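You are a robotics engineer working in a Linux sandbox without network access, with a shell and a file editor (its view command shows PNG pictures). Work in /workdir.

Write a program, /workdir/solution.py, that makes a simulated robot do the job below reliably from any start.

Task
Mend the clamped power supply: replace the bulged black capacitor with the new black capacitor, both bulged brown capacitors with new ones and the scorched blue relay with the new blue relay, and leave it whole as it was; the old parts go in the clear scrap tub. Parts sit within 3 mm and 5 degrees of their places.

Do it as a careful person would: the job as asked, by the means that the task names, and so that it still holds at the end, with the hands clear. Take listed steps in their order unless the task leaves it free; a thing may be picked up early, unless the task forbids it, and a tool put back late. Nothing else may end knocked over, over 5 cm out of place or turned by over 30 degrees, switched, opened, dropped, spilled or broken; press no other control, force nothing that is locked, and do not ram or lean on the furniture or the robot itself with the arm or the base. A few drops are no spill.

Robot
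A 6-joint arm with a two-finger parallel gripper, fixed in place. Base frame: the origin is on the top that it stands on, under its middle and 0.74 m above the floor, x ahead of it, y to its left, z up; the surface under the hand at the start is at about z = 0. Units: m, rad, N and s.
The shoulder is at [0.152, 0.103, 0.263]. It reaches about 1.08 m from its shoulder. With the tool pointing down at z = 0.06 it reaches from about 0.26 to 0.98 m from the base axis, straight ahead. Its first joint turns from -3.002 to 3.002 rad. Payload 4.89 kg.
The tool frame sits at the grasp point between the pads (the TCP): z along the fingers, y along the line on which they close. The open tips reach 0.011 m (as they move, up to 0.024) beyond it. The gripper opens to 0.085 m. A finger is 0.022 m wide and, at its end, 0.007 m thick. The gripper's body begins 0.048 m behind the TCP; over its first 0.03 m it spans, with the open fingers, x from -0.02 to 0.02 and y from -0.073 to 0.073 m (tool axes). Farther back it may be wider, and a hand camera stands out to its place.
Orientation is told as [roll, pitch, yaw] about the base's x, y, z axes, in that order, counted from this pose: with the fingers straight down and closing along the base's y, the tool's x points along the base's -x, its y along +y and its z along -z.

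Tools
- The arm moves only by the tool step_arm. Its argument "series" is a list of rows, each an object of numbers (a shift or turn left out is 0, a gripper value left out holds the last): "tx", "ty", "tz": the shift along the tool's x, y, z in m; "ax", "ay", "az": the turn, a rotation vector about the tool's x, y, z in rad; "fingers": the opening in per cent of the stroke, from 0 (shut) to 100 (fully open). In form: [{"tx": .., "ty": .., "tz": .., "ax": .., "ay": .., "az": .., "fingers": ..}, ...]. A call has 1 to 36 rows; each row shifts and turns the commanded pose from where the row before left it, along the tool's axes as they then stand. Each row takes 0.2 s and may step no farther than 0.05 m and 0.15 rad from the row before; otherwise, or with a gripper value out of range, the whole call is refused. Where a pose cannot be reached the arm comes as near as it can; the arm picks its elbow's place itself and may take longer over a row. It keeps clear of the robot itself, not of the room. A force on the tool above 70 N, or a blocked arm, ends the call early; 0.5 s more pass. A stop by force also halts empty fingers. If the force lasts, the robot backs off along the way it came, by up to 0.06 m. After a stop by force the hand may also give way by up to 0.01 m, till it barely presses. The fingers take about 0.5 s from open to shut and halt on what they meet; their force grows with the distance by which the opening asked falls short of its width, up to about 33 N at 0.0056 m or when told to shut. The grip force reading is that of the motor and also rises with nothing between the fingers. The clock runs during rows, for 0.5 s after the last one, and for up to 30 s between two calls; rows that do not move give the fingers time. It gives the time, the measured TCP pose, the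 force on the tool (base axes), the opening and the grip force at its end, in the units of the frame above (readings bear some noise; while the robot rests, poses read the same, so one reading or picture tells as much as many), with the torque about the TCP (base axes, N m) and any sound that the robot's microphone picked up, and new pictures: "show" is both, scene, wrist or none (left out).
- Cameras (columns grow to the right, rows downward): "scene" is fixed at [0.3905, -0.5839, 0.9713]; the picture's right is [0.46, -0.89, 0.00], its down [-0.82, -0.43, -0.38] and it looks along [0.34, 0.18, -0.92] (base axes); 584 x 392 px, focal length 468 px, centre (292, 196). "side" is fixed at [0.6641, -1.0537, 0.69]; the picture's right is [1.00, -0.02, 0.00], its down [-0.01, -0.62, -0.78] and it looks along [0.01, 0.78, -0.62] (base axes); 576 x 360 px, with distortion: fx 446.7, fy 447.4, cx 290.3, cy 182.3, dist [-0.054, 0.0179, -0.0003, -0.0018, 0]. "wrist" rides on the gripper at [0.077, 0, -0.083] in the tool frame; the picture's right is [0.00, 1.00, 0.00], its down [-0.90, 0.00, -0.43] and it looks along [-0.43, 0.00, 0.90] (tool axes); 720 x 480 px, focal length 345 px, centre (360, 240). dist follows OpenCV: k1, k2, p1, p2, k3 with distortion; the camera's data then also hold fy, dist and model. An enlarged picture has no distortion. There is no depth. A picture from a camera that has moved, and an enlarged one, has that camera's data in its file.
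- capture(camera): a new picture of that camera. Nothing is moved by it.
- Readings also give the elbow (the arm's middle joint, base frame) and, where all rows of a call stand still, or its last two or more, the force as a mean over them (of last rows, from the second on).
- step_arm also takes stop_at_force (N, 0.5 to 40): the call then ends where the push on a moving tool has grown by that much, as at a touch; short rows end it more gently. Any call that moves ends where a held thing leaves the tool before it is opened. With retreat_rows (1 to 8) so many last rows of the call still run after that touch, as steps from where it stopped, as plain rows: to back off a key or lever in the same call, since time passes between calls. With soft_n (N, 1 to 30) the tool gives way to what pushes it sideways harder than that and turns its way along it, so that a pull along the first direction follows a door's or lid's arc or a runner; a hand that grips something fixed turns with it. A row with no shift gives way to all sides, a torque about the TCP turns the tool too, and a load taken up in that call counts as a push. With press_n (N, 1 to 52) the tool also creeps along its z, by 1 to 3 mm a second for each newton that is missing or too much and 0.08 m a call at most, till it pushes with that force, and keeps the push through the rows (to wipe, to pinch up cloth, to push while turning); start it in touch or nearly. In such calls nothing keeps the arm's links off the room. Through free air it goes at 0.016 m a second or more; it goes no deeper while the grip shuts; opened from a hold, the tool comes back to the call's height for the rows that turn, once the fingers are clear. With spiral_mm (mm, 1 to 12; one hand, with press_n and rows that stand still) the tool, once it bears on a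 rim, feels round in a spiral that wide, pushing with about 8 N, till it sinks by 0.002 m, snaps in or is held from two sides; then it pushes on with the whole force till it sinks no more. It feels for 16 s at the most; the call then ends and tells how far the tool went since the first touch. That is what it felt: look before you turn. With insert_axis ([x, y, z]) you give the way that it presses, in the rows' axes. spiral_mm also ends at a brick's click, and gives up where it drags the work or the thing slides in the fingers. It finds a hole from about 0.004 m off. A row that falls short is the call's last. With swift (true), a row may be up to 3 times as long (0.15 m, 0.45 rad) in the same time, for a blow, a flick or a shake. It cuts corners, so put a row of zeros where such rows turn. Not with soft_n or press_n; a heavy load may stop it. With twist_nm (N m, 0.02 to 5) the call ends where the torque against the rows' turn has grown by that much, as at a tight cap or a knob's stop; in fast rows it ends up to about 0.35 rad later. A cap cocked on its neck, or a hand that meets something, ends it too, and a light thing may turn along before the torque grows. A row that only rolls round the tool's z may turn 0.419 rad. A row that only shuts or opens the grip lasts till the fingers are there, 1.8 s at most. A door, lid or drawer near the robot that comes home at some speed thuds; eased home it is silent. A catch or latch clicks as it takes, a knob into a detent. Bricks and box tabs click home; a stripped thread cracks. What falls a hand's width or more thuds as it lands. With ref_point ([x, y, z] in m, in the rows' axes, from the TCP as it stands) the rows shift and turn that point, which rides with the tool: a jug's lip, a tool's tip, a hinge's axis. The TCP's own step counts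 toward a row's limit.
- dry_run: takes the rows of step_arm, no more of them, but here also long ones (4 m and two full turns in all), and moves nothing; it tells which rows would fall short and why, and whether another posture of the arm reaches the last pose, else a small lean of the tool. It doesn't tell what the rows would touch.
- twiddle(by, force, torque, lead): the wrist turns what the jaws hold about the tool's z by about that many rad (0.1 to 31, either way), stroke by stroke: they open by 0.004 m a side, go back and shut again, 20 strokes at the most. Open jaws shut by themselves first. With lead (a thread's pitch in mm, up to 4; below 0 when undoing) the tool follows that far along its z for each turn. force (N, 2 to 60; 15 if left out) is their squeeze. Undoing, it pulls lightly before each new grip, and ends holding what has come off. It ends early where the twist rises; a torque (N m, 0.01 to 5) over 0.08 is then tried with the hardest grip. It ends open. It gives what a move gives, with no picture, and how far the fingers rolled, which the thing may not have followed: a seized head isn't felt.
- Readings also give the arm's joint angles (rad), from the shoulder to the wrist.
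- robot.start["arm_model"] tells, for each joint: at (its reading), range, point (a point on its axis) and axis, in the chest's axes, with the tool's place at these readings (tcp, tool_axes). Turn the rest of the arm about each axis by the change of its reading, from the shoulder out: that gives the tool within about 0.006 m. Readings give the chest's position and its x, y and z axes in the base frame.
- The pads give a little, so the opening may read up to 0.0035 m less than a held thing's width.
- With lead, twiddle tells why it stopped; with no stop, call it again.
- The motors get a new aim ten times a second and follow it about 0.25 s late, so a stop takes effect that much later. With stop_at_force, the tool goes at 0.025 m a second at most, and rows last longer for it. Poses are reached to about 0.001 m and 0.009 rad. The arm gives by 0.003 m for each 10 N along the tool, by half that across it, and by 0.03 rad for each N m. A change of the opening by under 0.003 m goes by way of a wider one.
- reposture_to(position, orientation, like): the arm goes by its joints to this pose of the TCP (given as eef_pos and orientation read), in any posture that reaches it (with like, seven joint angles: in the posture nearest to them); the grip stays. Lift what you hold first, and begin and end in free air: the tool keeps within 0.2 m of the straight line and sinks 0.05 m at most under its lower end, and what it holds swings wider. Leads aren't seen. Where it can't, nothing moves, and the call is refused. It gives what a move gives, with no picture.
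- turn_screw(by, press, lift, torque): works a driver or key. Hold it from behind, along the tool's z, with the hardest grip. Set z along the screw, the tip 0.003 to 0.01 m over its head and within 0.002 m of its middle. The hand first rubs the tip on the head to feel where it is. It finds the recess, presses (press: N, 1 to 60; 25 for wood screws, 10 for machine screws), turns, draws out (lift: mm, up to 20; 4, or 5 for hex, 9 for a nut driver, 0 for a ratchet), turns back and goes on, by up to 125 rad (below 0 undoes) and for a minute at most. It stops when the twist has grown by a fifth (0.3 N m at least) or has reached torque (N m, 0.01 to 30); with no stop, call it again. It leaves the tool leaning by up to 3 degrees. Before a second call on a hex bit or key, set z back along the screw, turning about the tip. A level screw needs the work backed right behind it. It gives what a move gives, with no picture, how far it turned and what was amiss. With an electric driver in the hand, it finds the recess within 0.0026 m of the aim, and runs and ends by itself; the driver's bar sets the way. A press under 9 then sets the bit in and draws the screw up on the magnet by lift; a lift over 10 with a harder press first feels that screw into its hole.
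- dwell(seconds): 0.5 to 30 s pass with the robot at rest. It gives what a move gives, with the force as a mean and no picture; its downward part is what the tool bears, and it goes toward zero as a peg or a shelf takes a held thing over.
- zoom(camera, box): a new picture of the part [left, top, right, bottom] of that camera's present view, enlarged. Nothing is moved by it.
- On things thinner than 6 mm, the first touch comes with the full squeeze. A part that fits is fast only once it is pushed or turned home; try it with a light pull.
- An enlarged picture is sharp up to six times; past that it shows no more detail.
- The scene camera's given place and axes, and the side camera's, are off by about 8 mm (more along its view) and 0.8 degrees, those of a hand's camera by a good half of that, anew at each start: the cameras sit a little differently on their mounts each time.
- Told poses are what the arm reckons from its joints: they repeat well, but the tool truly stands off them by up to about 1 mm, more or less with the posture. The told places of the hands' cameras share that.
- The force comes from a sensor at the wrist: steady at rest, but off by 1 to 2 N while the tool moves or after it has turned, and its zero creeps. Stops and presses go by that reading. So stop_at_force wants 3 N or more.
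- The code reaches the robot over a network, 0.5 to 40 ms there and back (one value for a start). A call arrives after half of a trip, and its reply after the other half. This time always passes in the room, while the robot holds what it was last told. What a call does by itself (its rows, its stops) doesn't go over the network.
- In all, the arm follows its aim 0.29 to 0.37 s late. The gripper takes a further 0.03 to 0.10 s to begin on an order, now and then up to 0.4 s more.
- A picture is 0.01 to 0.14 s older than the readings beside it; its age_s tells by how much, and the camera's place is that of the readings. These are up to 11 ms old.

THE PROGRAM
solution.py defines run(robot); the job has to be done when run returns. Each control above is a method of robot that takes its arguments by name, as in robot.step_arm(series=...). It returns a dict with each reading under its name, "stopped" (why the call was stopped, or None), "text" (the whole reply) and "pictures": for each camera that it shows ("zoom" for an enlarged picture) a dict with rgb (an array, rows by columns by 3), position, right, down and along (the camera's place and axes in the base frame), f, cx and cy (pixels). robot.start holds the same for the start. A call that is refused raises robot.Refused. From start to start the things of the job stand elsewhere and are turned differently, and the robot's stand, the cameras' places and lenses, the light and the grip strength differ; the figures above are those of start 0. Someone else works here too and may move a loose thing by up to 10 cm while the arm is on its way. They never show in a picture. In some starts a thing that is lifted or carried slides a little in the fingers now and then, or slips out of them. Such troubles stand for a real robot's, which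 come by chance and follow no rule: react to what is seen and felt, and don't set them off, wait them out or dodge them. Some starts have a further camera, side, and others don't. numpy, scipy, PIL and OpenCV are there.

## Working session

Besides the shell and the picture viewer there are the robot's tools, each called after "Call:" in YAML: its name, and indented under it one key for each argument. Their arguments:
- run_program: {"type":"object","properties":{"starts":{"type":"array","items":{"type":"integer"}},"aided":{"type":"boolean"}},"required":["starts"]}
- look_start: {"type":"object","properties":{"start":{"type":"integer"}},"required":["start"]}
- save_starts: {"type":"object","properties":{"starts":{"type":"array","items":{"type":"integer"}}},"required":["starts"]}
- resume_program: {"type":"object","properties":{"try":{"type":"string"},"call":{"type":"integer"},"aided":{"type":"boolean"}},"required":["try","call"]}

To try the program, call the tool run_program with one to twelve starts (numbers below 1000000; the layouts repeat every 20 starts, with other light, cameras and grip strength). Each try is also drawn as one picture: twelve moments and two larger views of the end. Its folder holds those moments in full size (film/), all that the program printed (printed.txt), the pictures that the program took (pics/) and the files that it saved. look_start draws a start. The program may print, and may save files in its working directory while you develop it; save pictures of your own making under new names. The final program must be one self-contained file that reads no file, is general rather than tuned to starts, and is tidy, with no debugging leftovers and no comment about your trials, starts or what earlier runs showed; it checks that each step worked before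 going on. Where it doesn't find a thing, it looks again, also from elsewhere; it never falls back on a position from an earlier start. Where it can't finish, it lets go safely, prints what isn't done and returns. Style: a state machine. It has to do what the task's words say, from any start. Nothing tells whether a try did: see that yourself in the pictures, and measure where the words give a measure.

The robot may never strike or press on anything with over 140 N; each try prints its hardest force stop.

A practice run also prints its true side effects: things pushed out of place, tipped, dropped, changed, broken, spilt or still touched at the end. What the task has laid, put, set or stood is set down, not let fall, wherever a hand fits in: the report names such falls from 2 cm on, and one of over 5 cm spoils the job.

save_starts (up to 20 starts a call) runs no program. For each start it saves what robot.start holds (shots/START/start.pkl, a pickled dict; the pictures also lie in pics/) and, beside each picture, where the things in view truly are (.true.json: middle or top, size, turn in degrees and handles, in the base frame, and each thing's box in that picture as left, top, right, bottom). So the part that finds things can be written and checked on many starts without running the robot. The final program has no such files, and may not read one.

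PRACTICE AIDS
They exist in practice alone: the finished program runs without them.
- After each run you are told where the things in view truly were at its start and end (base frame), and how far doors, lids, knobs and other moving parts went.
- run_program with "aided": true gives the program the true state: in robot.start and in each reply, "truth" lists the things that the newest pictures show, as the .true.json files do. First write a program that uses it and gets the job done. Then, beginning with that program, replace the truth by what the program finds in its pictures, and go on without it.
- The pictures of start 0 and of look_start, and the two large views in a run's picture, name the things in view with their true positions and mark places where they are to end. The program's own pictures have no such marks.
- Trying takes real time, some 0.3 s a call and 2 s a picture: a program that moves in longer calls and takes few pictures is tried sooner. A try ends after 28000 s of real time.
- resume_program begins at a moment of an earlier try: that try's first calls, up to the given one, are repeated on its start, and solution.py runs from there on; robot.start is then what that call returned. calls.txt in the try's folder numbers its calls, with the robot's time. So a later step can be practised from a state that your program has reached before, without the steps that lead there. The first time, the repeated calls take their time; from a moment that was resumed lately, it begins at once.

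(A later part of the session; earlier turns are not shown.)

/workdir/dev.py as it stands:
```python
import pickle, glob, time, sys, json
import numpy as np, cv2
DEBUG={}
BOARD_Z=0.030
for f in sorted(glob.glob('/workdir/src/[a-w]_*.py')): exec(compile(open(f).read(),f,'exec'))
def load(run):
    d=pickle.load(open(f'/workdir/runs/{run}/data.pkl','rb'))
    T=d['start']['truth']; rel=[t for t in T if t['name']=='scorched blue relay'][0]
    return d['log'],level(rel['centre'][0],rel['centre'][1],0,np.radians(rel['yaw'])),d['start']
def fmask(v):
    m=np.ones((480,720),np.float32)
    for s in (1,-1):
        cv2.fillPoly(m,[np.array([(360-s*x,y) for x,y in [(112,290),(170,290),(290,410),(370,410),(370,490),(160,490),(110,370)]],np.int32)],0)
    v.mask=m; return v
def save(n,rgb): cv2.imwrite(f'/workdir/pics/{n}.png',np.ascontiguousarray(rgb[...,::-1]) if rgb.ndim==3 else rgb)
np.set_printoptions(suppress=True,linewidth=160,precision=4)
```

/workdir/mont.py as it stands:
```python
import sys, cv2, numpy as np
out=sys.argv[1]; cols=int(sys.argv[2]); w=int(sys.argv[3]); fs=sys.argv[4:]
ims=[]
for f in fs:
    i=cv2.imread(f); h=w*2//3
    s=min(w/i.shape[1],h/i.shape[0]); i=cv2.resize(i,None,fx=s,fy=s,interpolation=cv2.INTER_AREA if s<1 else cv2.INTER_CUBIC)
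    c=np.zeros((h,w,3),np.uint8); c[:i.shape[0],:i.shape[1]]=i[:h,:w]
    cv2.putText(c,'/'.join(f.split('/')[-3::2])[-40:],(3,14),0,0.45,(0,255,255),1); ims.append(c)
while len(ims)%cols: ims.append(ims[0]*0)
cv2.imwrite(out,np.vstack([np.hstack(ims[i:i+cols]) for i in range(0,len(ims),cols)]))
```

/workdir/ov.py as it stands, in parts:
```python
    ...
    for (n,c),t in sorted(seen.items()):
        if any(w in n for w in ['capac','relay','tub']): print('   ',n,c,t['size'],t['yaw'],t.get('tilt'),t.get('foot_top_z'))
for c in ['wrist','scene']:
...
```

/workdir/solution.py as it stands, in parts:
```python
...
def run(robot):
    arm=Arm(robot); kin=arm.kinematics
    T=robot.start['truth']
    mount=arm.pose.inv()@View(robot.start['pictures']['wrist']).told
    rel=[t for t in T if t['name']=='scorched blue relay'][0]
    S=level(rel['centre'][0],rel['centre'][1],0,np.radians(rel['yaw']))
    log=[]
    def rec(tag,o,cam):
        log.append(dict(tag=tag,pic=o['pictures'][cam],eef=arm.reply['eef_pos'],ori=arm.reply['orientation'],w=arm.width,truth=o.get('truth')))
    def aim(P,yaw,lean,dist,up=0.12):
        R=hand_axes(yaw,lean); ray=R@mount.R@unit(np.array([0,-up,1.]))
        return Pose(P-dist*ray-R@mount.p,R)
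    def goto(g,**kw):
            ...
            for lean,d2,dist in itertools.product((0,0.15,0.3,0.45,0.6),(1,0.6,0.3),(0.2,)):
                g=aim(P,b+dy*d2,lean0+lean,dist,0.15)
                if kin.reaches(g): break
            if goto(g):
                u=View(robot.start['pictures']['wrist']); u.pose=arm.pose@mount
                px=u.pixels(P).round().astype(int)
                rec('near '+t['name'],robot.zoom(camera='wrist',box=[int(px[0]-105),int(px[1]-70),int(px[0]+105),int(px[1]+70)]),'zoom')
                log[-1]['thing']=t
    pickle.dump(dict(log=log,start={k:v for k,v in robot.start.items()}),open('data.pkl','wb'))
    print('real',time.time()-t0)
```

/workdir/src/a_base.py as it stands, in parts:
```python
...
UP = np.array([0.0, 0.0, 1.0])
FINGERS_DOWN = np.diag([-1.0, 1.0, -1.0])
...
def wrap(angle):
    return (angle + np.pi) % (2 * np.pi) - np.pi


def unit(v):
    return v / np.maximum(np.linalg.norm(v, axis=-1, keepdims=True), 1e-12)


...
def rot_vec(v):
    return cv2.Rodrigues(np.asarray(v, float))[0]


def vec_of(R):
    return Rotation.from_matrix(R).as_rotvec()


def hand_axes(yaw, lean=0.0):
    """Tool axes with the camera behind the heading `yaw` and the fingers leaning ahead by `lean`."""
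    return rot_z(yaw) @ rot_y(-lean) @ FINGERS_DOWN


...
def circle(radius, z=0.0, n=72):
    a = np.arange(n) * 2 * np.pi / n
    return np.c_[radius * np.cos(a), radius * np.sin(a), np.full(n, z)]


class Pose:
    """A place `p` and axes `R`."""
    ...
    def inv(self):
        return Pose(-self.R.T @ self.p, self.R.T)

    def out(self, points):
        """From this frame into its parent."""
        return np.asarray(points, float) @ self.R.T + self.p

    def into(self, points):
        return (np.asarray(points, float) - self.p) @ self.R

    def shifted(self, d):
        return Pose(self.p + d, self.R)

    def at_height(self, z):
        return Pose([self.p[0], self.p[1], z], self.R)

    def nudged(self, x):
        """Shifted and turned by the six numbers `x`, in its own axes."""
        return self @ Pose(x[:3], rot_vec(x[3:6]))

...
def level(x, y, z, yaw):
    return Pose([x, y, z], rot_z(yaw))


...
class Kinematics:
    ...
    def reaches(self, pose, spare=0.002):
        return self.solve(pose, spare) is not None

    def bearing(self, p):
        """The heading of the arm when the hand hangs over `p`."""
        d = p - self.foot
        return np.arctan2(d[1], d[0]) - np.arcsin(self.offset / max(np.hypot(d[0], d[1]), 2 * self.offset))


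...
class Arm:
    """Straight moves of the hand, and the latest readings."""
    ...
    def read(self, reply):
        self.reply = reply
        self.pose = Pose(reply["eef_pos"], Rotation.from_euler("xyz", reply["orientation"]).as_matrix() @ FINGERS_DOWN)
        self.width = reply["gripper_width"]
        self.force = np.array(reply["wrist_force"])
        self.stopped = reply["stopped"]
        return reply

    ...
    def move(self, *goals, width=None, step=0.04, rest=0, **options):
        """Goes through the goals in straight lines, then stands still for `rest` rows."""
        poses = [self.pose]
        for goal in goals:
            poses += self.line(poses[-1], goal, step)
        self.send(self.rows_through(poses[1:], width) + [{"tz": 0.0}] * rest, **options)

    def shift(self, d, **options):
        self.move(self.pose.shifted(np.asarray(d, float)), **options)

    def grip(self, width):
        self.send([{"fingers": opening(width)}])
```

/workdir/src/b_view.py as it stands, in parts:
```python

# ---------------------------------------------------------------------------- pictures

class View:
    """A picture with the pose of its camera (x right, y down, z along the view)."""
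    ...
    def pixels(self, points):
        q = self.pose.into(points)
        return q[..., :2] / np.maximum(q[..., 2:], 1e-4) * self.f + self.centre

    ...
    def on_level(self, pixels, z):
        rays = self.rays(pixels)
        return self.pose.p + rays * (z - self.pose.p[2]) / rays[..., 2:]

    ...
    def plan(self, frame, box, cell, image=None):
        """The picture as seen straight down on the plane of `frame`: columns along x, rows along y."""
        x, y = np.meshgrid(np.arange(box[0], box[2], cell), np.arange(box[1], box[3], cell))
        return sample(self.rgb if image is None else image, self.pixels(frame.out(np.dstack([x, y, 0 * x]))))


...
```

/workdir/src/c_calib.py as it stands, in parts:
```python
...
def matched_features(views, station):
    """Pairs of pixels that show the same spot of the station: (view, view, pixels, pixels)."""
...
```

View /workdir/pics/a.png

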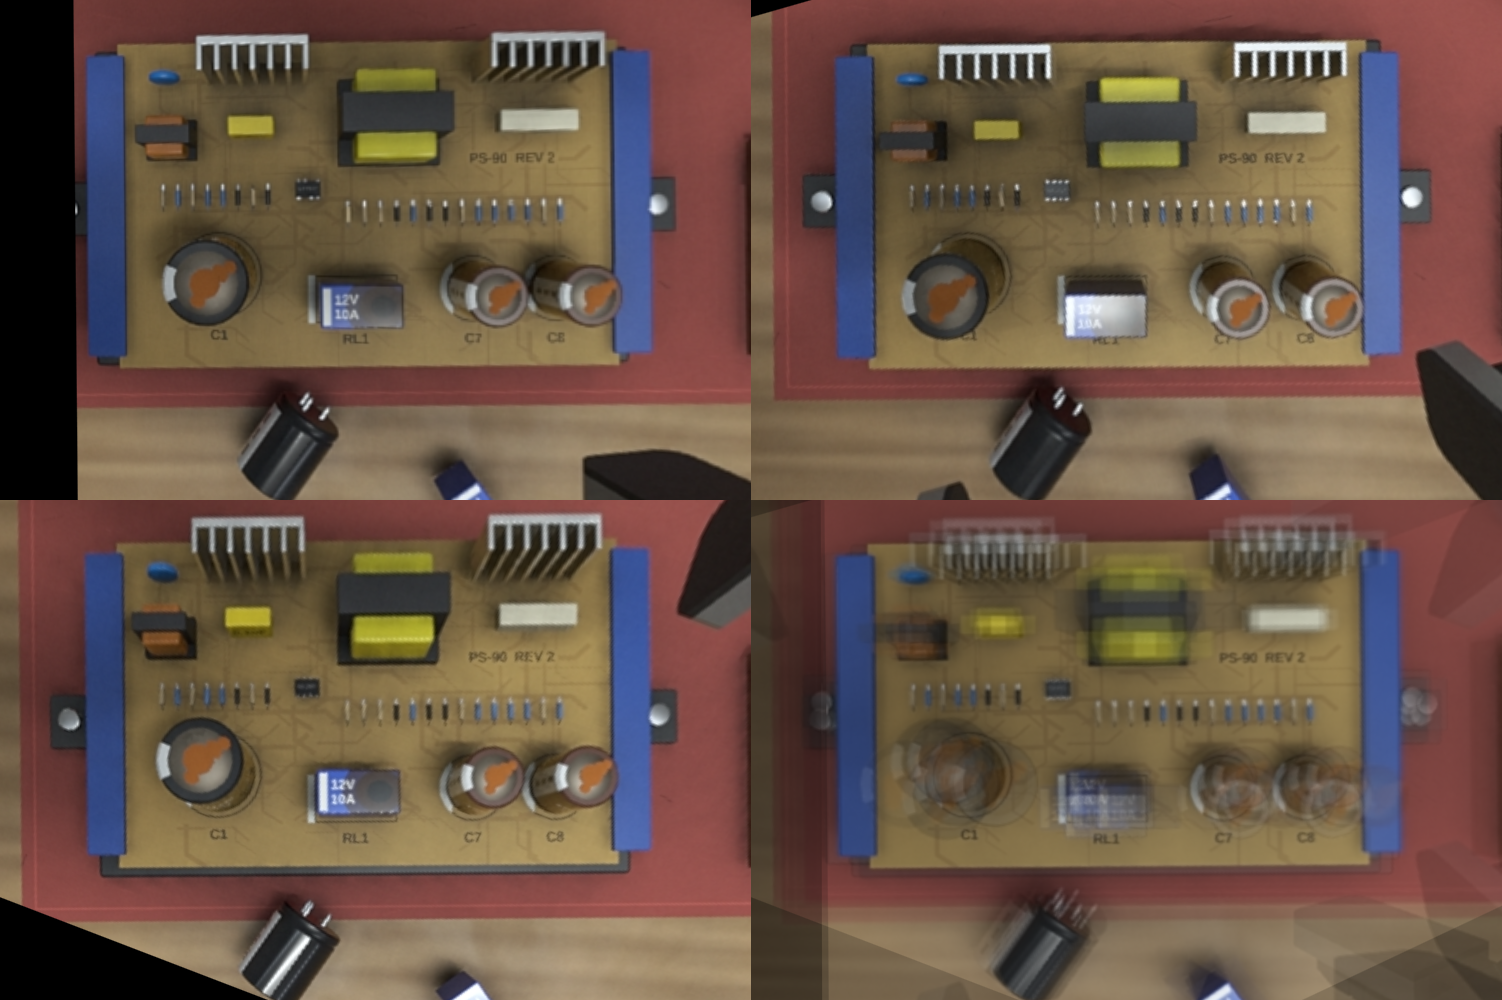

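```bash
cd /workdir; cat > t2.py <<'E'
from dev import *
log,S,st=load('006_start3')
for l in log:
    if l['tag']!='scene':
        T=Pose(l['eef'],Rotation.from_euler('xyz',l['ori']).as_matrix()@FINGERS_DOWN); told=View(l['pic']).told; m=T.inv()@told
        M0=Pose([0.077,0,-0.083],np.array([[0,-0.9026,-0.4306],[1,0,0],[0,-0.4306,0.9026]]))
        e=(T@M0)
        print(l['tag'][:8],l['eef'],l['ori'],'tool',((m.p-M0.p)*1000).round(2),'base',((told.p-e.p)*1000).round(2),(vec_of(e.R.T@told.R)*1000).round(1))
E
python3 t2.py; cat runs/006_start3/calls.txt | head -12
```

```text
cal [0.4992, -0.1851, 0.1721] [0.0, 0.199, -0.782] tool [-0.91 -0.3   0.11] base [ 0.41 -0.83 -0.28] [-1.  -1.5  0.4]
cal [0.5364, -0.2214, 0.1259] [-0.002, 0.655, -0.789] tool [-0.55 -0.84 -0.39] base [-0.12 -1.07 -0.03] [-0.9 -0.9  0.1]
cal [0.4648, -0.1902, 0.1716] [0.004, 0.201, -2.084] tool [-0.61  0.44 -0.12] base [ 0.08 -0.76 -0.  ] [-0.8  0.3  0.6]
cal [0.457, -0.1428, 0.1903] [0.0, -0.152, -0.789] tool [-0.79 -0.46  0.51] base [ 0.28 -0.93 -0.38] [-0.8 -0.5 -0.4]
cal [0.4911, -0.1576, 0.1737] [0.0, 0.101, 0.414] tool [-0.19 -0.69 -0.28] base [ 0.47 -0.55  0.26] [ 2.  -1.9  0.2]
cal [0.4815, -0.1555, 0.1942] [0.0, 0.103, 1.22] tool [ 1.03 -0.36 -0.02] base [-0.01 -1.09  0.12] [ 1.  -0.4 -0.3]
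calzoom [0.4815, -0.1555, 0.1942] [0.0, 0.103, 1.22] tool [ 1.03 -0.36 -0.02] base [-0.01 -1.09  0.12] [ 1.  -0.4 -0.2]
survey [0.4906, -0.0772, 0.2598] [0.004, 0.206, -0.789] tool [-0.96 -0.44 -0.21] base [ 0.38 -1.01  0.01] [-1.2 -1.4 -0.8]
survey [0.3356, -0.2329, 0.2604] [-0.003, 0.197, -0.789] tool [-1.1  -0.53  0.05] base [ 0.38 -1.13 -0.27] [ 0.3 -0.7 -0.2]
survey [0.4768, -0.3734, 0.2604] [0.001, 0.197, -0.778] tool [-0.99 -0.48 -0.13] base [ 0.37 -1.04 -0.07] [ 0.4 -1.3 -0.2]
survey [0.6332, -0.218, 0.2599] [0.0, 0.197, -0.787] tool [-1.22 -0.73 -0.07] base [ 0.34 -1.37 -0.17] [ 0.3 -1.1 -0.7]
survey [0.7727, -0.3603, 0.259] [0.002, 0.206, -0.785] tool [-1.11 -0.45  0.17] base [ 0.43 -1.06 -0.4 ] [-0.8 -0.8  1.4]
survey [0.6183, -0.5153, 0.2606] [-0.002, 0.199, -0.786] tool [-1.05 -0.48 -0.33] base [ 0.43 -1.11  0.12] [ 0.1 -1.5  0.2]
near new [0.419, -0.2428, 0.1122] [0.0, 0.295, -0.913] tool [-1.13 -0.15 -0.24] base [ 0.59 -1.   -0.1 ] [-0.1 -0.8 -0.4]
near new [0.3799, -0.2204, 0.1239] [-0.002, 0.003, -2.108] tool [-0.81  0.7  -0.07] base [ 0.18 -1.05  0.07] [0.3 0.8 2.1]
near new [0.4052, -0.1982, 0.1238] [0.0, 0.004, 0.29] tool [-0.22 -0.88  0.11] base [ 0.47 -0.78 -0.11] [ 0.9 -1.1  0.2]
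near new [0.8209, -0.3778, 0.1233] [-0.002, 0.15, -0.618] tool [-1.15 -0.57 -0.4 ] base [ 0.65 -1.16  0.23] [-0.5 -1.2 -0.1]
near new [0.79, -0.3761, 0.1264] [0.005, 0.0, -1.822] tool [-0.92  0.4   0.1 ] base [ 0.16 -0.99 -0.1 ] [-1.   0.1  0.4]
near new [0.8073, -0.3465, 0.1268] [0.0, 0.002, 0.579] tool [-0.1  -0.97  0.25] base [ 0.61 -0.76 -0.25] [ 0.7 -1.2 -0.5]
near new [0.5125, -0.4179, 0.1163] [0.004, 0.299, -0.96] tool [-0.92 -0.43  0.03] base [ 0.15 -0.96 -0.3 ] [-1.4 -1.1 -1. ]
near new [0.4737, -0.3915, 0.1267] [0.0, -0.003, -2.166] tool [-0.58  0.86  0.07] base [ 0.39 -0.96 -0.07] [-1.1  0.1  1.3]
near new [0.5005, -0.371, 0.1264] [0.004, 0.005, 0.234] tool [-0.31 -0.92 -0.22] base [ 0.52 -0.82  0.22] [ 0.5 -1.4 -0.5]
near new [0.4516, -0.3194, 0.1132] [0.0, 0.297, -0.957] tool [-0.96 -0.28 -0.09] base [ 0.32 -0.93 -0.2 ] [-1.6 -0.8  0.2]
near new [0.4124, -0.2946, 0.1239] [0.003, 0.003, -2.147] tool [-0.48  0.54  0.03] base [ 0.19 -0.69 -0.03] [-0.1  0.7  0.7]
near new [0.4391, -0.274, 0.1244] [0.0, 0.003, 0.241] tool [-0.21 -0.96  0.23] base [ 0.43 -0.88 -0.23] [ 1.7 -1.6  0.5]
1 0.0 s capture
2 1.1 s step_arm
3 3.6 s step_arm
4 3.6 s capture
5 5.5 s step_arm
6 5.5 s capture
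7 8.8 s step_arm
8 8.8 s capture
9 12.1 s step_arm
10 12.1 s capture
11 15.1 s step_arm
12 15.1 s capture
```

```bash
cd /workdir; cat > t3.py <<'E'
from dev import *
log,S,st=load(sys.argv[1])
L=[l for l in log if l['tag']=='cal']+[l for l in log if l['tag']=='survey'][:2]
V=[fmask(View(l['pic'])) for l in L]
pairs=matched_features(V,S)
M0=Pose([0.077,0,-0.083],np.array([[0,-0.9026,-0.4306],[1,0,0],[0,-0.4306,0.9026]])); u,_,vt=np.linalg.svd(M0.R); M0.R=u@vt
def err(poses,df=0,dc=(0,0),k1=0):
    g=[]
    def rays(i,a):
        xy=(a-V[i].centre-dc)/(V[i].f*(1+df)); xy=xy*(1+k1*(xy**2).sum(1,keepdims=True)); return unit(np.c_[xy,np.ones(len(xy))]@poses[i].R.T)
    for i,j,a,b in pairs:
        ra,rb=rays(i,a),rays(j,b); t=poses[j].p-poses[i].p
        g.append(np.cross(ra,rb)@t/np.sqrt((np.cross(t,ra)**2).sum(1)+(np.cross(t,rb)**2).sum(1))*345)
    return np.concatenate(g)
def solve(fn,n,name,pri):
    x=np.zeros(n)
    for s in (3,1,0.3):
        x=least_squares(lambda x:np.r_[fn(x),x*pri],x,loss='cauchy',f_scale=s,x_scale=0.001).x
    e=np.abs(fn(x)); print(name,'med',np.median(e).round(3),(e<0.3).mean().round(2),(x*1000).round(2)); return x
told=[v.told for v in V]
eef=[Pose(l['eef'],Rotation.from_euler('xyz',l['ori']).as_matrix()@FINGERS_DOWN)@M0 for l in L]
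mix=[Pose(np.array(l['eef'])+t.R@M0.R.T@M0.p,t.R) for l,t in zip(L,told)]
for nm,P in (('told',told),('eef',eef),('mix',mix)):
    x=solve(lambda x:err([p.nudged(x) for p in P]),6,nm,10)
solve(lambda x:err([p.nudged(x) for p in told],x[6],x[7:9]*1000,x[9]),10,'told+intr',10)
solve(lambda x:err([p.nudged(x) for p in told],x[6]),7,'told+f',10)
solve(lambda x:err([p.nudged(x) for p in told],k1=x[6]),7,'told+k',10)
solve(lambda x:err([Pose(p.p,rot_vec(x[6:9])@p.R).nudged(x) for p in told]),9,'told+worldrot',10)
n=len(V)
x=solve(lambda x:err([p.nudged(x).nudged(x[6+6*i:12+6*i]) for i,p in enumerate(told)]),6+6*n,'free',np.r_[[10]*6,[200]*6*n])
print((x[6:].reshape(n,6)*1000).round(2))
E
python3 t3.py 006_start3
```

```text
told med 0.771 0.31 [-0.88 -1.57 -4.85 -7.79 -2.22 -0.96]
eef med 0.82 0.33 [-0.4  -1.64 -5.6  -8.93 -3.72 -2.65]
mix med 0.829 0.34 [-0.7  -1.41 -5.28 -8.01 -2.61 -0.91]
told+intr med 0.124 0.84 [    -3.49 -16625.74 -26195.15  -1841.28     20.27    -53.54  35941.56     -0.79  33599.33     39.  ]
told+f med 0.005 1.0 [     -0.01  162624.13 -663953.2      240.09      -0.03       0.25 2143137.12]
told+k med 0.769 0.32 [-0.84 -1.6  -4.72 -7.89 -2.38 -0.97  1.73]
told+worldrot med 0.766 0.34 [ -0.51  -2.26  -4.95 -10.45  -3.78  -0.22   3.66   1.23   0.93]
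free med 0.831 0.37 [ -0.6   -1.86  -6.69  -9.7   -2.92  -2.68   0.    -0.13  -0.12  -0.37   0.41   0.26  -0.     0.11   0.02   0.61  -0.    -0.37   0.43   0.08   0.05   0.
  -0.62   0.06   0.23   0.07   0.04  -1.94  -0.46   0.13   0.15  -0.78   0.16  -3.6   -0.77   0.24  -0.32   0.65   0.16   0.92   0.5    0.99  -0.63  -0.44
  -0.19   0.24   1.72  -1.17  30.44   6.48 -16.69  16.75 -91.42  -6.77]
[[  0.    -0.13  -0.12  -0.37   0.41   0.26]
 [ -0.     0.11   0.02   0.61  -0.    -0.37]
 [  0.43   0.08   0.05   0.    -0.62   0.06]
 [  0.23   0.07   0.04  -1.94  -0.46   0.13]
 [  0.15  -0.78   0.16  -3.6   -0.77   0.24]
 [ -0.32   0.65   0.16   0.92   0.5    0.99]
 [ -0.63  -0.44  -0.19   0.24   1.72  -1.17]
 [ 30.44   6.48 -16.69  16.75 -91.42  -6.77]]
```

```bash
cd /workdir; cat > t3.py <<'E'
from dev import *
log,S,st=load(sys.argv[1])
L=[l for l in log if l['tag']=='cal']+[l for l in log if l['tag']=='survey'][:2]
V=[fmask(View(l['pic'])) for l in L]
box,cell=(-0.10,-0.035,0.12,0.10),0.0004
plane=S.shifted(BOARD_Z*UP)
def prep(v):
    g=np.log(v.plan(plane,box,cell).astype(np.float32).mean(2)+10); return cv2.GaussianBlur(g,(0,0),1)-cv2.GaussianBlur(g,(0,0),6)
def match(V,rad):
    I=[prep(v) for v in V]; pairs=[]; h=14
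    for i,j in itertools.combinations(range(len(V)),2):
        pts=cv2.goodFeaturesToTrack(I[i],150,0.002,10,blockSize=15).reshape(-1,2).astype(int)
        A=[];B=[]
        for x,y in pts:
            if min(x,y)<h+rad or x>=I[i].shape[1]-h-rad or y>=I[i].shape[0]-h-rad: continue
            r=cv2.matchTemplate(I[j][y-h-rad:y+h+rad+1,x-h-rad:x+h+rad+1],I[i][y-h:y+h+1,x-h:x+h+1],cv2.TM_CCOEFF_NORMED)
            _,m,_,(u,w)=cv2.minMaxLoc(r)
            if m<0.9 or not(0<u<2*rad and 0<w<2*rad): continue
            p=r[w-1:w+2,u-1:u+2]
            g=np.array([p[1,2]-p[1,0],p[2,1]-p[0,1]])/2; xy=(p[2,2]+p[0,0]-p[0,2]-p[2,0])/4
            H=np.array([[p[1,2]+p[1,0]-2*m,xy],[xy,p[2,1]+p[0,1]-2*m]])
            if np.linalg.eigvalsh(H)[1]>-0.01: continue
            d=np.array([u,w])-rad-np.linalg.solve(H,g)
            A.append((x,y));B.append((x+d[0],y+d[1]))
        if len(A)>3:
            f=lambda v,P:v.pixels(plane.out(np.c_[np.array(P)*cell+box[:2],np.zeros(len(P))]))
            pairs.append((i,j,f(V[i],A),f(V[j],B)))
    return pairs
pairs=match(V,25); print([(i,j,len(a)) for i,j,a,b in pairs])
M0=Pose([0.077,0,-0.083],np.array([[0,-0.9026,-0.4306],[1,0,0],[0,-0.4306,0.9026]])); u,_,vt=np.linalg.svd(M0.R); M0.R=u@vt
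def err(poses,z,df=0):
    g=[]
    def pt(i,a):
        xy=(a-V[i].centre)/(V[i].f*(1+df)); r=np.c_[xy,np.ones(len(xy))]@poses[i].R.T; return (poses[i].p+r*(0.03+z-poses[i].p[2])/r[:,2:])[:,:2]
    for i,j,a,b in pairs: g.append(pt(i,a)-pt(j,b))
    return np.concatenate(g).ravel()*1000
def solve(fn,n,name,pri,show=9):
    x=np.zeros(n)
    for s in (2,0.5,0.15):
        x=least_squares(lambda x:np.r_[fn(x),x*pri],x,loss='cauchy',f_scale=s,x_scale=0.001).x
    e=np.abs(fn(x)); print(name,'med',np.median(e).round(3),(e<0.1).mean().round(2),(x[:show]*1000).round(2)); return x
told=[v.told for v in V]
eef=[Pose(l['eef'],Rotation.from_euler('xyz',l['ori']).as_matrix()@FINGERS_DOWN)@M0 for l in L]
mix=[Pose(np.array(l['eef'])+t.R@M0.R.T@M0.p,t.R) for l,t in zip(L,told)]
for nm,P in (('told',told),('eef',eef),('mix',mix)):
    x=solve(lambda x:err([p.nudged(x) for p in P],x[6]),7,nm,10)
solve(lambda x:err([p.nudged(x) for p in told],x[6],x[7]),8,'told+f',10)
n=len(V)
x=solve(lambda x:err([p.nudged(x).nudged(x[7+6*i:13+6*i]) for i,p in enumerate(told)],x[6]),7+6*n,'free',np.r_[[10]*7,[200]*6*n],7)
print((x[7:].reshape(n,6)*1000).round(2))
im=V[0].plan(plane,box,cell).copy()
e=err([p.nudged(x).nudged(x[7+6*i:13+6*i]) for i,p in enumerate(told)],x[6]).reshape(-1,2); k=0
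im=cv2.resize(im,None,fx=2,fy=2)
for i,j,a,b in pairs:
    for q in (plane.into(V[i].on_level(a,0.03))[:,:2]-box[:2])/cell:
        if i==0: cv2.circle(im,tuple((2*q+np.random.randn(2)*2).astype(int).tolist()),2,(0,255,0) if np.hypot(*e[k])<0.12 else (255,0,0),-1)
        k+=1
save('a',im[::-1])
E
python3 t3.py 006_start3
```

```text
[(0, 1, 16), (0, 2, 41), (0, 3, 20), (0, 4, 30), (0, 5, 23), (0, 6, 21), (0, 7, 7), (1, 2, 13), (1, 3, 6), (1, 4, 17), (1, 5, 26), (1, 6, 4), (1, 7, 5), (2, 3, 16), (2, 4, 16), (2, 5, 18), (2, 6, 22), (2, 7, 8), (3, 4, 15), (3, 5, 13), (3, 6, 15), (3, 7, 8), (4, 5, 45), (4, 6, 9), (4, 7, 22), (5, 6, 11), (5, 7, 20)]
told med 0.391 0.16 [-0.9  -1.58 -4.62 -7.47 -2.11  0.09  1.08]
eef med 0.356 0.22 [-0.27 -2.02 -5.16 -9.65 -4.3  -2.3   1.09]
mix med 0.346 0.23 [-0.54 -1.97 -4.47 -9.01 -3.2  -0.74  0.75]
told+f med 0.398 0.18 [-0.82 -1.61 -3.08 -7.46 -2.39  0.06  1.1  -4.65]
free med 0.0 1.0 [  -0.79  -26.    227.21    2.31 -587.27  320.73   11.89]
[[  0.07  -0.33  -0.35  -0.    -0.     0.  ]
 [-11.61  -0.04 -16.64   0.    -0.     0.  ]
 [ -0.07   0.71  -0.08   0.     0.     0.  ]
 [ 11.92  -0.21  16.83   0.     0.    -0.  ]
 [ -0.08   1.55   0.37  -0.     0.     0.  ]
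 [ 11.76  -2.44  17.44   0.     0.     0.  ]
 [ 19.86  68.47 120.38  -0.    -0.     0.  ]
 [192.15   0.03   0.03  -0.    -0.     0.  ]]
```

View /workdir/pics/a.png

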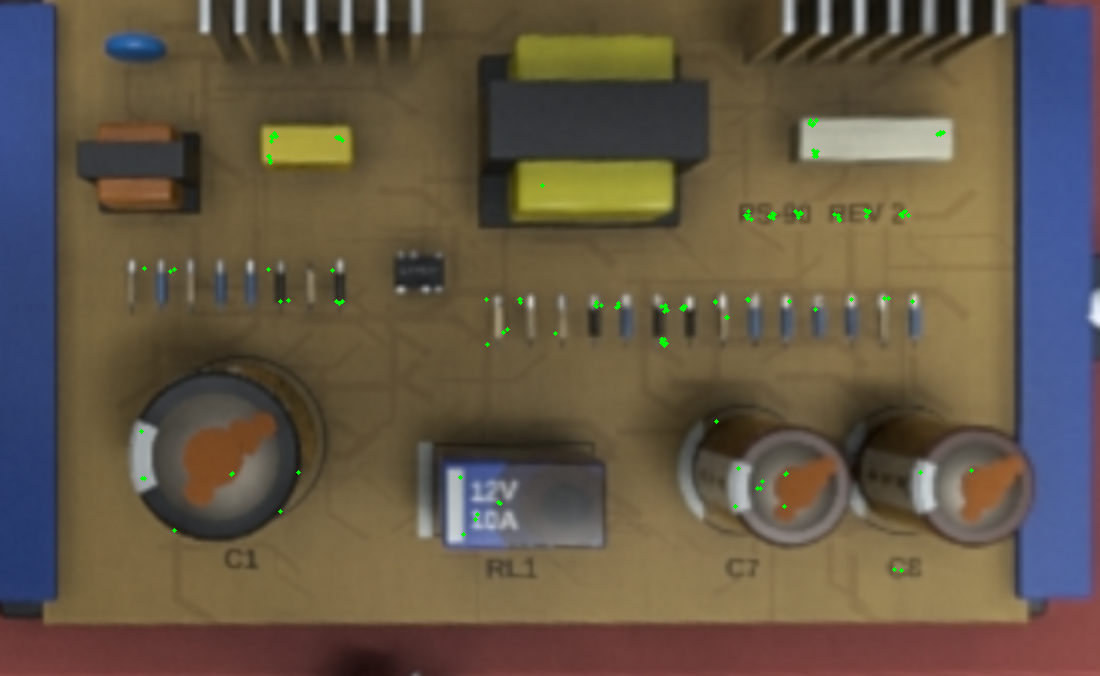

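```bash
cd /workdir; cat > src/x_collect.py <<'E'

import pickle, time
def run(robot):
    arm=Arm(robot); kin=arm.kinematics
    T=robot.start['truth']
    mount=arm.pose.inv()@View(robot.start['pictures']['wrist']).told
    rel=[t for t in T if t['name']=='scorched blue relay'][0]
    S=level(rel['centre'][0],rel['centre'][1],0,np.radians(rel['yaw']))
    log=[]
    def rec(tag,o,cam):
        log.append(dict(tag=tag,pic=o['pictures'][cam],eef=arm.reply['eef_pos'],ori=arm.reply['orientation'],w=arm.width,truth=o.get('truth')))
    def aim(P,yaw,lean,dist,up=0.12):
        R=hand_axes(yaw,lean); ray=R@mount.R@unit(np.array([0,-up,1.]))
        return Pose(P-dist*ray-R@mount.p,R)
    def goto(g,**kw):
        if not kin.reaches(g): print('unreach',g.p); return False
        arm.move(g,rest=2,**kw)
        if arm.stopped: print(arm.stopped[:60])
        return True
    def zoom(tag,P,m=0.012):
        u=View(robot.start['pictures']['wrist']); u.pose=arm.pose@mount
        px=u.pixels((np.array(P).reshape(-1,1,3)+m*np.r_[np.eye(3),-np.eye(3)]).reshape(-1,3))
        lo=np.maximum(px.min(0),0); hi=np.minimum(px.max(0),[720,480])
        rec(tag,robot.zoom(camera='wrist',box=[int(x) for x in (*lo,*hi)]),'zoom')
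    def fixed(cam,P,m):
        u=View(robot.start['pictures'][cam])
        px=u.pixels((np.array(P).reshape(-1,1,3)+m*np.r_[np.eye(3),-np.eye(3)]).reshape(-1,3))
        lo=np.maximum(px.min(0),0); hi=np.minimum(px.max(0),u.size)
        rec('hand',robot.zoom(camera=cam,box=[int(x) for x in (*lo,*hi)]),'zoom')
    arm.move(arm.pose.at_height(0.25))
    LAB=S.out([[-0.055,-0.014,0.03],[0.08,-0.015,0.03],[0.08,0.056,0.03],[0.045,0.056,0.03]])
    def cal(tag):
        for dy,lean,dist,y in [(0,-0.2,0.24,-0.01),(0,-0.65,0.2,-0.01),(-1.3,-0.45,0.22,0),(0,0.15,0.26,-0.01),(1.4,0.1,0.22,0),(2.6,-0.2,0.3,0),(1.4,-0.3,0.17,0)]:
            if goto(aim(S.out([0.012,y,0.03]),S.yaw+dy,lean,dist)): zoom(tag,LAB)
    cal('cal')
    tub=np.array([t for t in T if t['name']=='tub'][0]['top'])
    R=hand_axes(S.yaw)
    k=0
    for t in T:
        if not t['name'].startswith(('bulged','scorched')): continue
        c=np.array(t['centre']); w=t['size'][1]; g=Pose([c[0],c[1],t['foot_top_z'][1]-0.001],R)
        goto(g.at_height(0.11),width=w+0.014); goto(g.at_height(0.11)); goto(g,stop_at_force=6); arm.grip(0); arm.shift([0,0,0.012]); goto(g.at_height(0.12))
        d=Pose(tub+S.R@[[-0.03,-0.02,0],[-0.03,0.02,0],[0.02,-0.02,0],[0.02,0.02,0]][k],R); k+=1
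        goto(d.at_height(0.12)); goto(d.at_height(0.055)); goto(d.at_height(0.02),stop_at_force=4); arm.grip(w+0.01); goto(d.at_height(0.12))
    arm.grip(0.085)
    cal('empty')
    for x,y in [(-0.055,0.01),(0,0),(0.047,0.004),(0.08,0.004)]:
        P=S.out([x,y,0.03]); goto(Pose(P,R).at_height(0.11)); zoom('foot',P,0.025)
    goto(aim(S.out([0.01,0.0,0.02]),S.yaw+1.57,0.5,0.3)); rec('wide',robot.capture(camera='wrist'),'wrist')
    goto(aim(tub,S.yaw+1.57,0.3,0.27)); rec('wide',robot.capture(camera='wrist'),'wrist')
    for t in T:
        if not t['name'].startswith('new') or 'block' in t['name']: continue
        c=np.array(t['centre']); w=t['size'][1]; y=np.radians(t['yaw']); top=np.r_[c[:2],t['foot_top_z'][1]]
        if abs(wrap(y-kin.bearing(c)))>2.9: y+=0.4
        g=Pose(top-0.001*UP,hand_axes(y))
        arm.move(arm.pose.at_height(0.14))
        if t['tilt'] or not goto(g.at_height(0.10),width=0.06): continue
        zoom('above '+t['name'],c,0.028); log[-1]['thing']=t
        goto(aim(top,y,-0.45,0.13,0)); zoom('top '+t['name'],top,0.022); log[-1]['thing']=t
        goto(g.at_height(0.10),width=w+0.014); goto(g.at_height(0.10)); goto(g,stop_at_force=6); arm.grip(0); goto(g.at_height(0.11))
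        h=Pose(S.out([[-0.055,0.01,0],[0.047,0.004,0],[0,0,0]][[0.03,0.022,0.016].index(w)]),R)
        goto(h.at_height(0.11)); goto(h.at_height(top[2]+0.04)); zoom('hand '+t['name'],[arm.pose.p,arm.pose.p-0.03*UP],0.02); log[-1]['thing']=t
        goto(h.at_height(0.11)); goto(g.at_height(0.11)); goto(g.at_height(top[2]+0.01)); goto(g.at_height(top[2]-0.01),stop_at_force=4); arm.grip(w+0.014); goto(g.at_height(0.10))
    g=Pose(S.out([0.1,-0.15,0.15]),hand_axes(0.0))
    goto(g.at_height(0.15),width=0.03); fixed('side',g.p+0.1*UP,0.16)
    goto(Pose(g.p,hand_axes(1.57))); fixed('side',g.p+0.1*UP,0.16)
    pickle.dump(dict(log=log,start={k:v for k,v in robot.start.items()}),open('data.pkl','wb'))
E
cat src/a_base.py src/b_view.py src/x_collect.py > solution.py
```

```text
(no output)
```

Call:
run_program:
  starts: [39]
  aided: true

```text
start 39: the program ran to its end; ended at 274 s after 166 calls; force stops 1, the hardest at 70 N; side effects: none; picture: runs/007_start39/film.png
truly, at the start (base frame, m): new black capacitor middle [0.67, -0.51, 0.021], turned -10.0 degrees; new brown capacitor middle [0.558, -0.35, 0.018], turned 46.0 degrees; new brown capacitor middle [0.489, -0.37, 0.018], turned 87.0 degrees; new blue relay middle [0.631, -0.474, 0.015], turned 122.0 degrees; bulged black capacitor middle [0.454, -0.168, 0.045], turned -45.0 degrees; bulged brown capacitor middle [0.522, -0.245, 0.042], turned -45.0 degrees; bulged brown capacitor middle [0.545, -0.268, 0.042], turned -45.0 degrees; scorched blue relay middle [0.486, -0.214, 0.04], turned -45.0 degrees; tub top [0.778, -0.276, 0.004], turned -45.0 degrees; new parts block middle [0.675, -0.378, 0.007], turned -45.0 degrees; clear scrap tub middle [0.778, -0.276, 0.023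], turned -45.0 degrees; leaflet middle [0.763, 0.002, 0.133], turned -41.0 degrees
truly, at the end (base frame, m): new black capacitor middle [0.67, -0.51, 0.021], turned -9.0 degrees; new brown capacitor middle [0.494, -0.399, 0.011], turned -59.0 degrees; new brown capacitor middle [0.489, -0.37, 0.018], turned 87.0 degrees; new blue relay middle [0.627, -0.472, 0.015], turned 145.0 degrees; bulged black capacitor middle [0.743, -0.283, 0.019], turned -42.0 degrees; bulged brown capacitor middle [0.782, -0.241, 0.015], turned -12.0 degrees; bulged brown capacitor middle [0.778, -0.305, 0.022], turned -45.0 degrees; scorched blue relay middle [0.807, -0.276, 0.019], turned -45.0 degrees; tub top [0.777, -0.275, 0.004], turned -44.0 degrees; new parts block middle [0.675, -0.378, 0.007], turned -45.0 degrees; clear scrap tub middle [0.777, -0.275, 0.023], turned -44.0 degrees; white spacer middle [0.307, -0.052, 0.02], turned -45.0 degrees; white spacer middle [0.279, -0.024, 0.02], turned -45.0 degrees; black knob middle [0.366, 0.016, 0.022], turned -45.0 degrees
stopped in row 1: the force on the tool changed by as much a
stopped in row 1: the force on the tool changed by as much a
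stopped in row 1: the force on the tool changed by as much a
stopped in row 1: the force on the tool changed by as much a
unreach [ 0.70325024 -0.51551867  0.06258876]
stopped in row 2: the force on the tool changed by as much a
stopped in row 2: the force on the tool changed by as much a
stopped in row 2: the held thing left the tool; the commande
stopped in row 4: the force on the tool passed its limit at 
stopped in row 1: the force on the tool changed by as much a
stopped in row 2: the force on the tool changed by as much a
```

```bash
cd /workdir; ls runs/007_start39/pics/*zoom.png | wc -l; python3 mont.py pics/a.png 3 520 $(ls runs/007_start39/pics/*zoom.png | sed -n '1,7p;15,16p');  python3 mont.py pics/b.png 3 520 $(ls runs/007_start39/pics/*zoom.png | sed -n '19,24p;28,30p')
```

```text
32
```

View /workdir/pics/a.png

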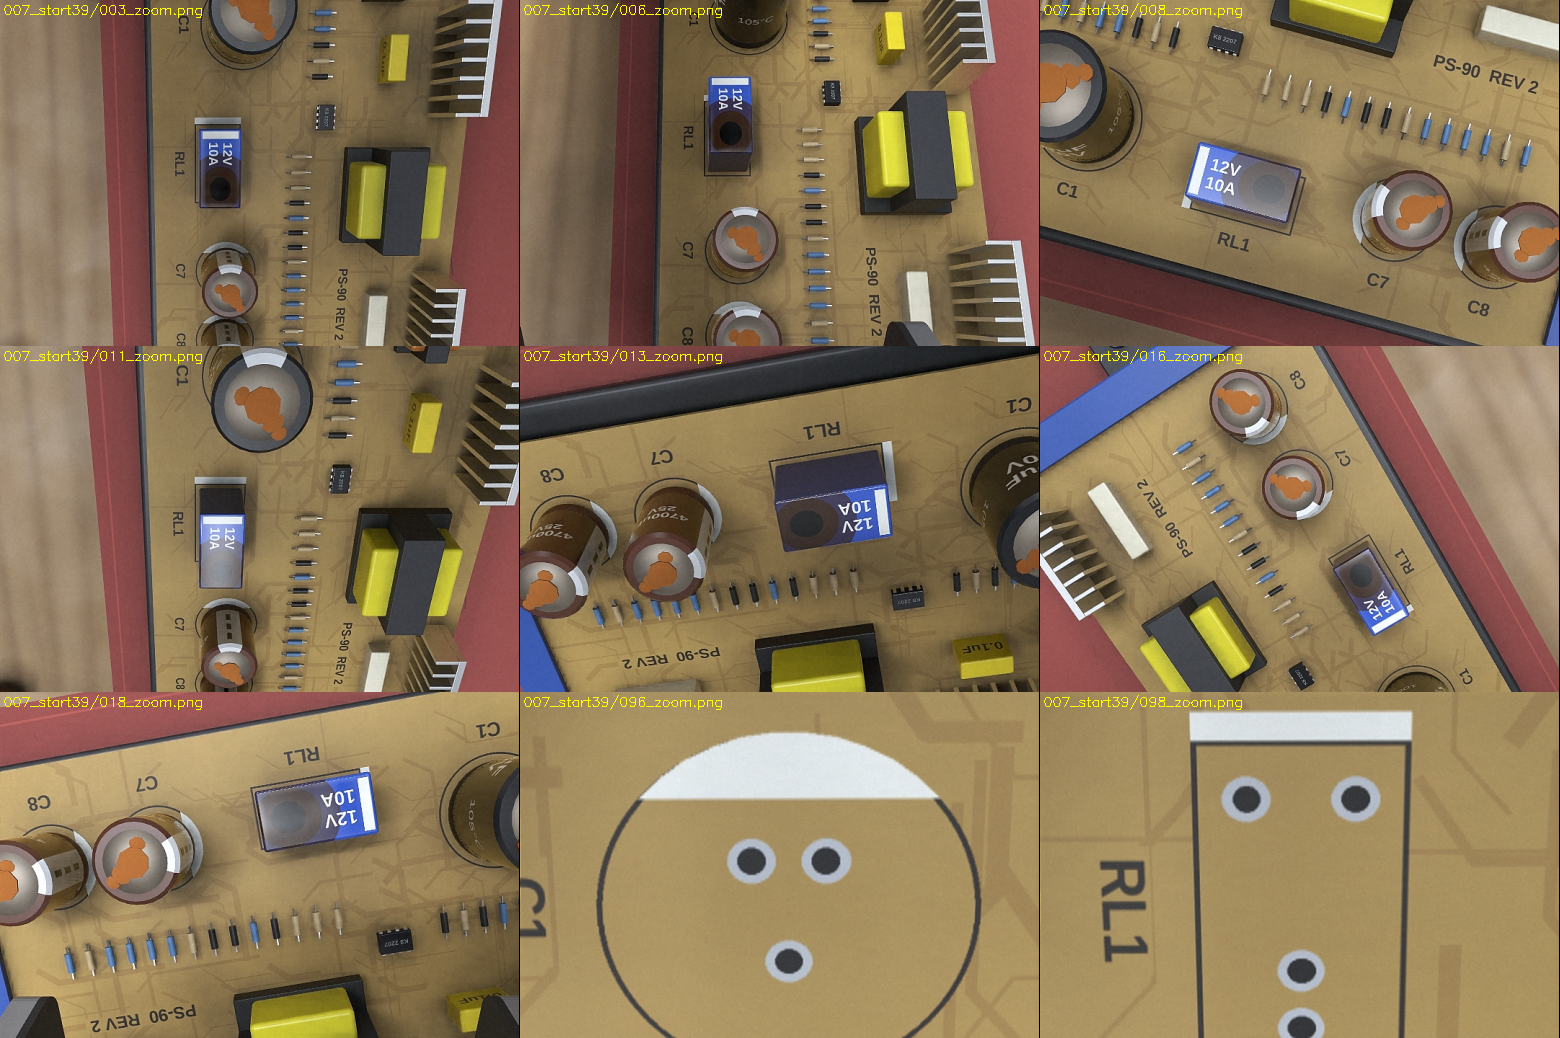

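View /workdir/pics/b.png

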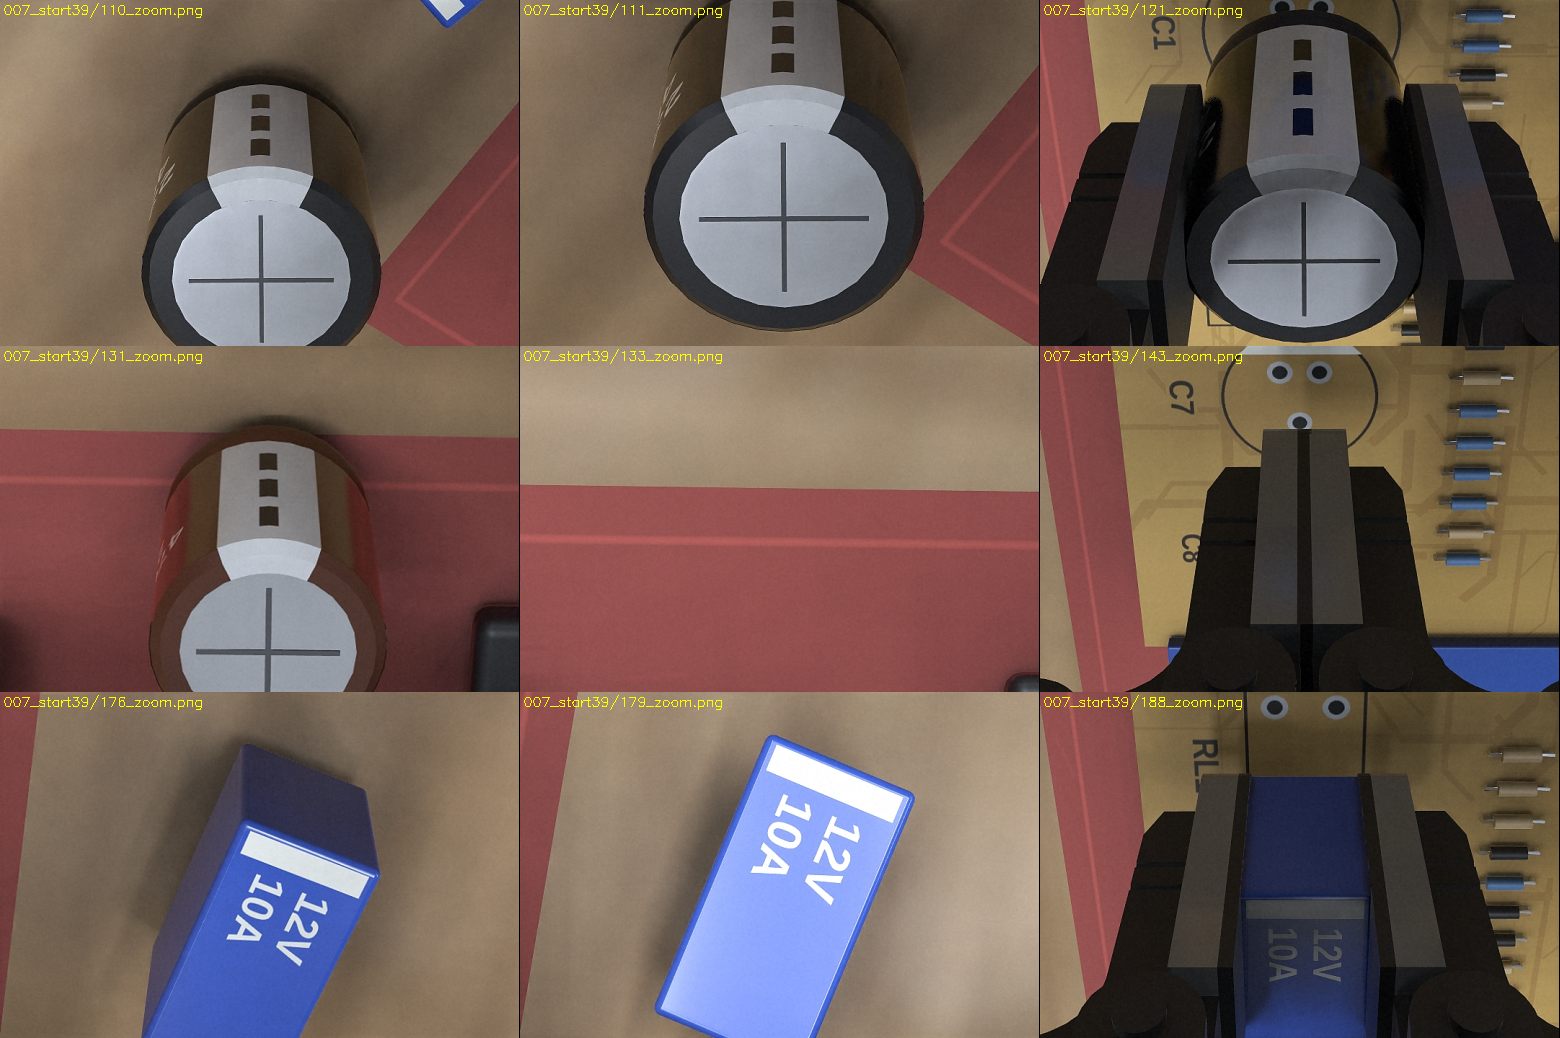

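```bash
cd /workdir; cat > t4.py <<'E'
from dev import *
log,S,st=load('007_start39')
for l in log[16:]:
    p=l['pic']; print(l['tag'],l['eef'],l['w'],p['rgb'].shape,p['f'],p['cx'],p['cy'],[(t['centre'],t['tilt']) for t in (l['truth'] or []) if t['name']=='new brown capacitor'])
E
python3 t4.py; python3 mont.py pics/a.png 3 520 $(ls runs/007_start39/pics/*zoom.png | sed -n '25,27p;31,32p') $(ls runs/007_start39/pics/*wrist.png | sed -n 2p)
```

```text
foot [0.5221, -0.2442, 0.1096] 0.0848 (480, 720, 3) 2717.2 363.9 267.5 [([0.558, -0.35, 0.018], 0), ([0.489, -0.37, 0.018], 0)]
foot [0.5456, -0.2678, 0.1104] 0.0848 (480, 720, 3) 2717.2 363.9 275.4 [([0.558, -0.35, 0.018], 0), ([0.489, -0.37, 0.018], 0)]
wide [0.4132, -0.3007, 0.1874] 0.0848 (480, 720, 3) 345.3 360.0 240.0 [([0.558, -0.35, 0.018], 0), ([0.489, -0.37, 0.018], 0)]
wide [0.7354, -0.3188, 0.1651] 0.0848 (480, 720, 3) 345.3 360.0 240.0 [([0.558, -0.35, 0.018], 0), ([0.489, -0.37, 0.018], 0)]
above new black capacitor [0.6704, -0.5098, 0.1011] 0.0601 (480, 720, 3) 1726.6 357.5 270.0 [([0.558, -0.35, 0.018], 0), ([0.489, -0.37, 0.018], 0)]
top new black capacitor [0.6704, -0.5098, 0.1011] 0.0601 (480, 720, 3) 2021.4 360.0 163.9 [([0.558, -0.35, 0.018], 0), ([0.489, -0.37, 0.018], 0)]
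hand new black capacitor [0.4542, -0.1686, 0.081] 0.03 (480, 720, 3) 1175.5 358.3 -68.1 [([0.558, -0.35, 0.018], 0), ([0.489, -0.37, 0.018], 0)]
above new brown capacitor [0.5574, -0.3503, 0.1008] 0.0603 (480, 720, 3) 2402.2 360.0 278.3 [([0.558, -0.35, 0.018], 0), ([0.489, -0.37, 0.018], 0)]
top new brown capacitor [0.581, -0.3254, 0.0576] 0.0603 (480, 720, 3) 1973.2 371.4 245.7 [([0.508, -0.389, 0.018], 0), ([0.489, -0.37, 0.018], 0)]
hand new brown capacitor [0.5221, -0.2438, 0.0765] 0.0 (480, 720, 3) 1175.5 360.0 -68.1 [([0.508, -0.389, 0.018], 0), ([0.489, -0.37, 0.018], 0)]
above new brown capacitor [0.4884, -0.37, 0.1006] 0.0601 (480, 720, 3) 1726.6 365.0 280.0 [([0.508, -0.389, 0.018], 0), ([0.489, -0.37, 0.018], 0)]
top new brown capacitor [0.491, -0.3364, 0.0577] 0.0601 (480, 720, 3) 1416.7 357.9 242.1 [([0.508, -0.389, 0.018], 0), ([0.489, -0.37, 0.018], 0)]
hand new brown capacitor [0.522, -0.2441, 0.0767] 0.0 (480, 720, 3) 1175.5 358.3 -68.1 [([0.494, -0.399, 0.011], 90), ([0.489, -0.37, 0.018], 0)]
above new blue relay [0.6317, -0.4749, 0.0989] 0.0601 (480, 720, 3) 2125.0 356.9 283.1 [([0.494, -0.399, 0.011], 90), ([0.489, -0.37, 0.018], 0)]
top new blue relay [0.6031, -0.4546, 0.0501] 0.0601 (480, 720, 3) 1726.6 365.0 250.0 [([0.494, -0.399, 0.011], 90), ([0.489, -0.37, 0.018], 0)]
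hand new blue relay [0.4857, -0.2142, 0.0688] 0.016 (480, 720, 3) 1175.5 360.0 -68.1 [([0.494, -0.399, 0.011], 90), ([0.489, -0.37, 0.018], 0)]
hand [0.4512, -0.392, 0.1488] 0.0295 (358, 576, 3) 1562.8 423.7 314.7 [([0.494, -0.399, 0.011], 90), ([0.489, -0.37, 0.018], 0)]
hand [0.4498, -0.3907, 0.1506] 0.0295 (358, 576, 3) 1562.8 423.7 314.7 [([0.494, -0.399, 0.011], 90), ([0.489, -0.37, 0.018], 0)]
```

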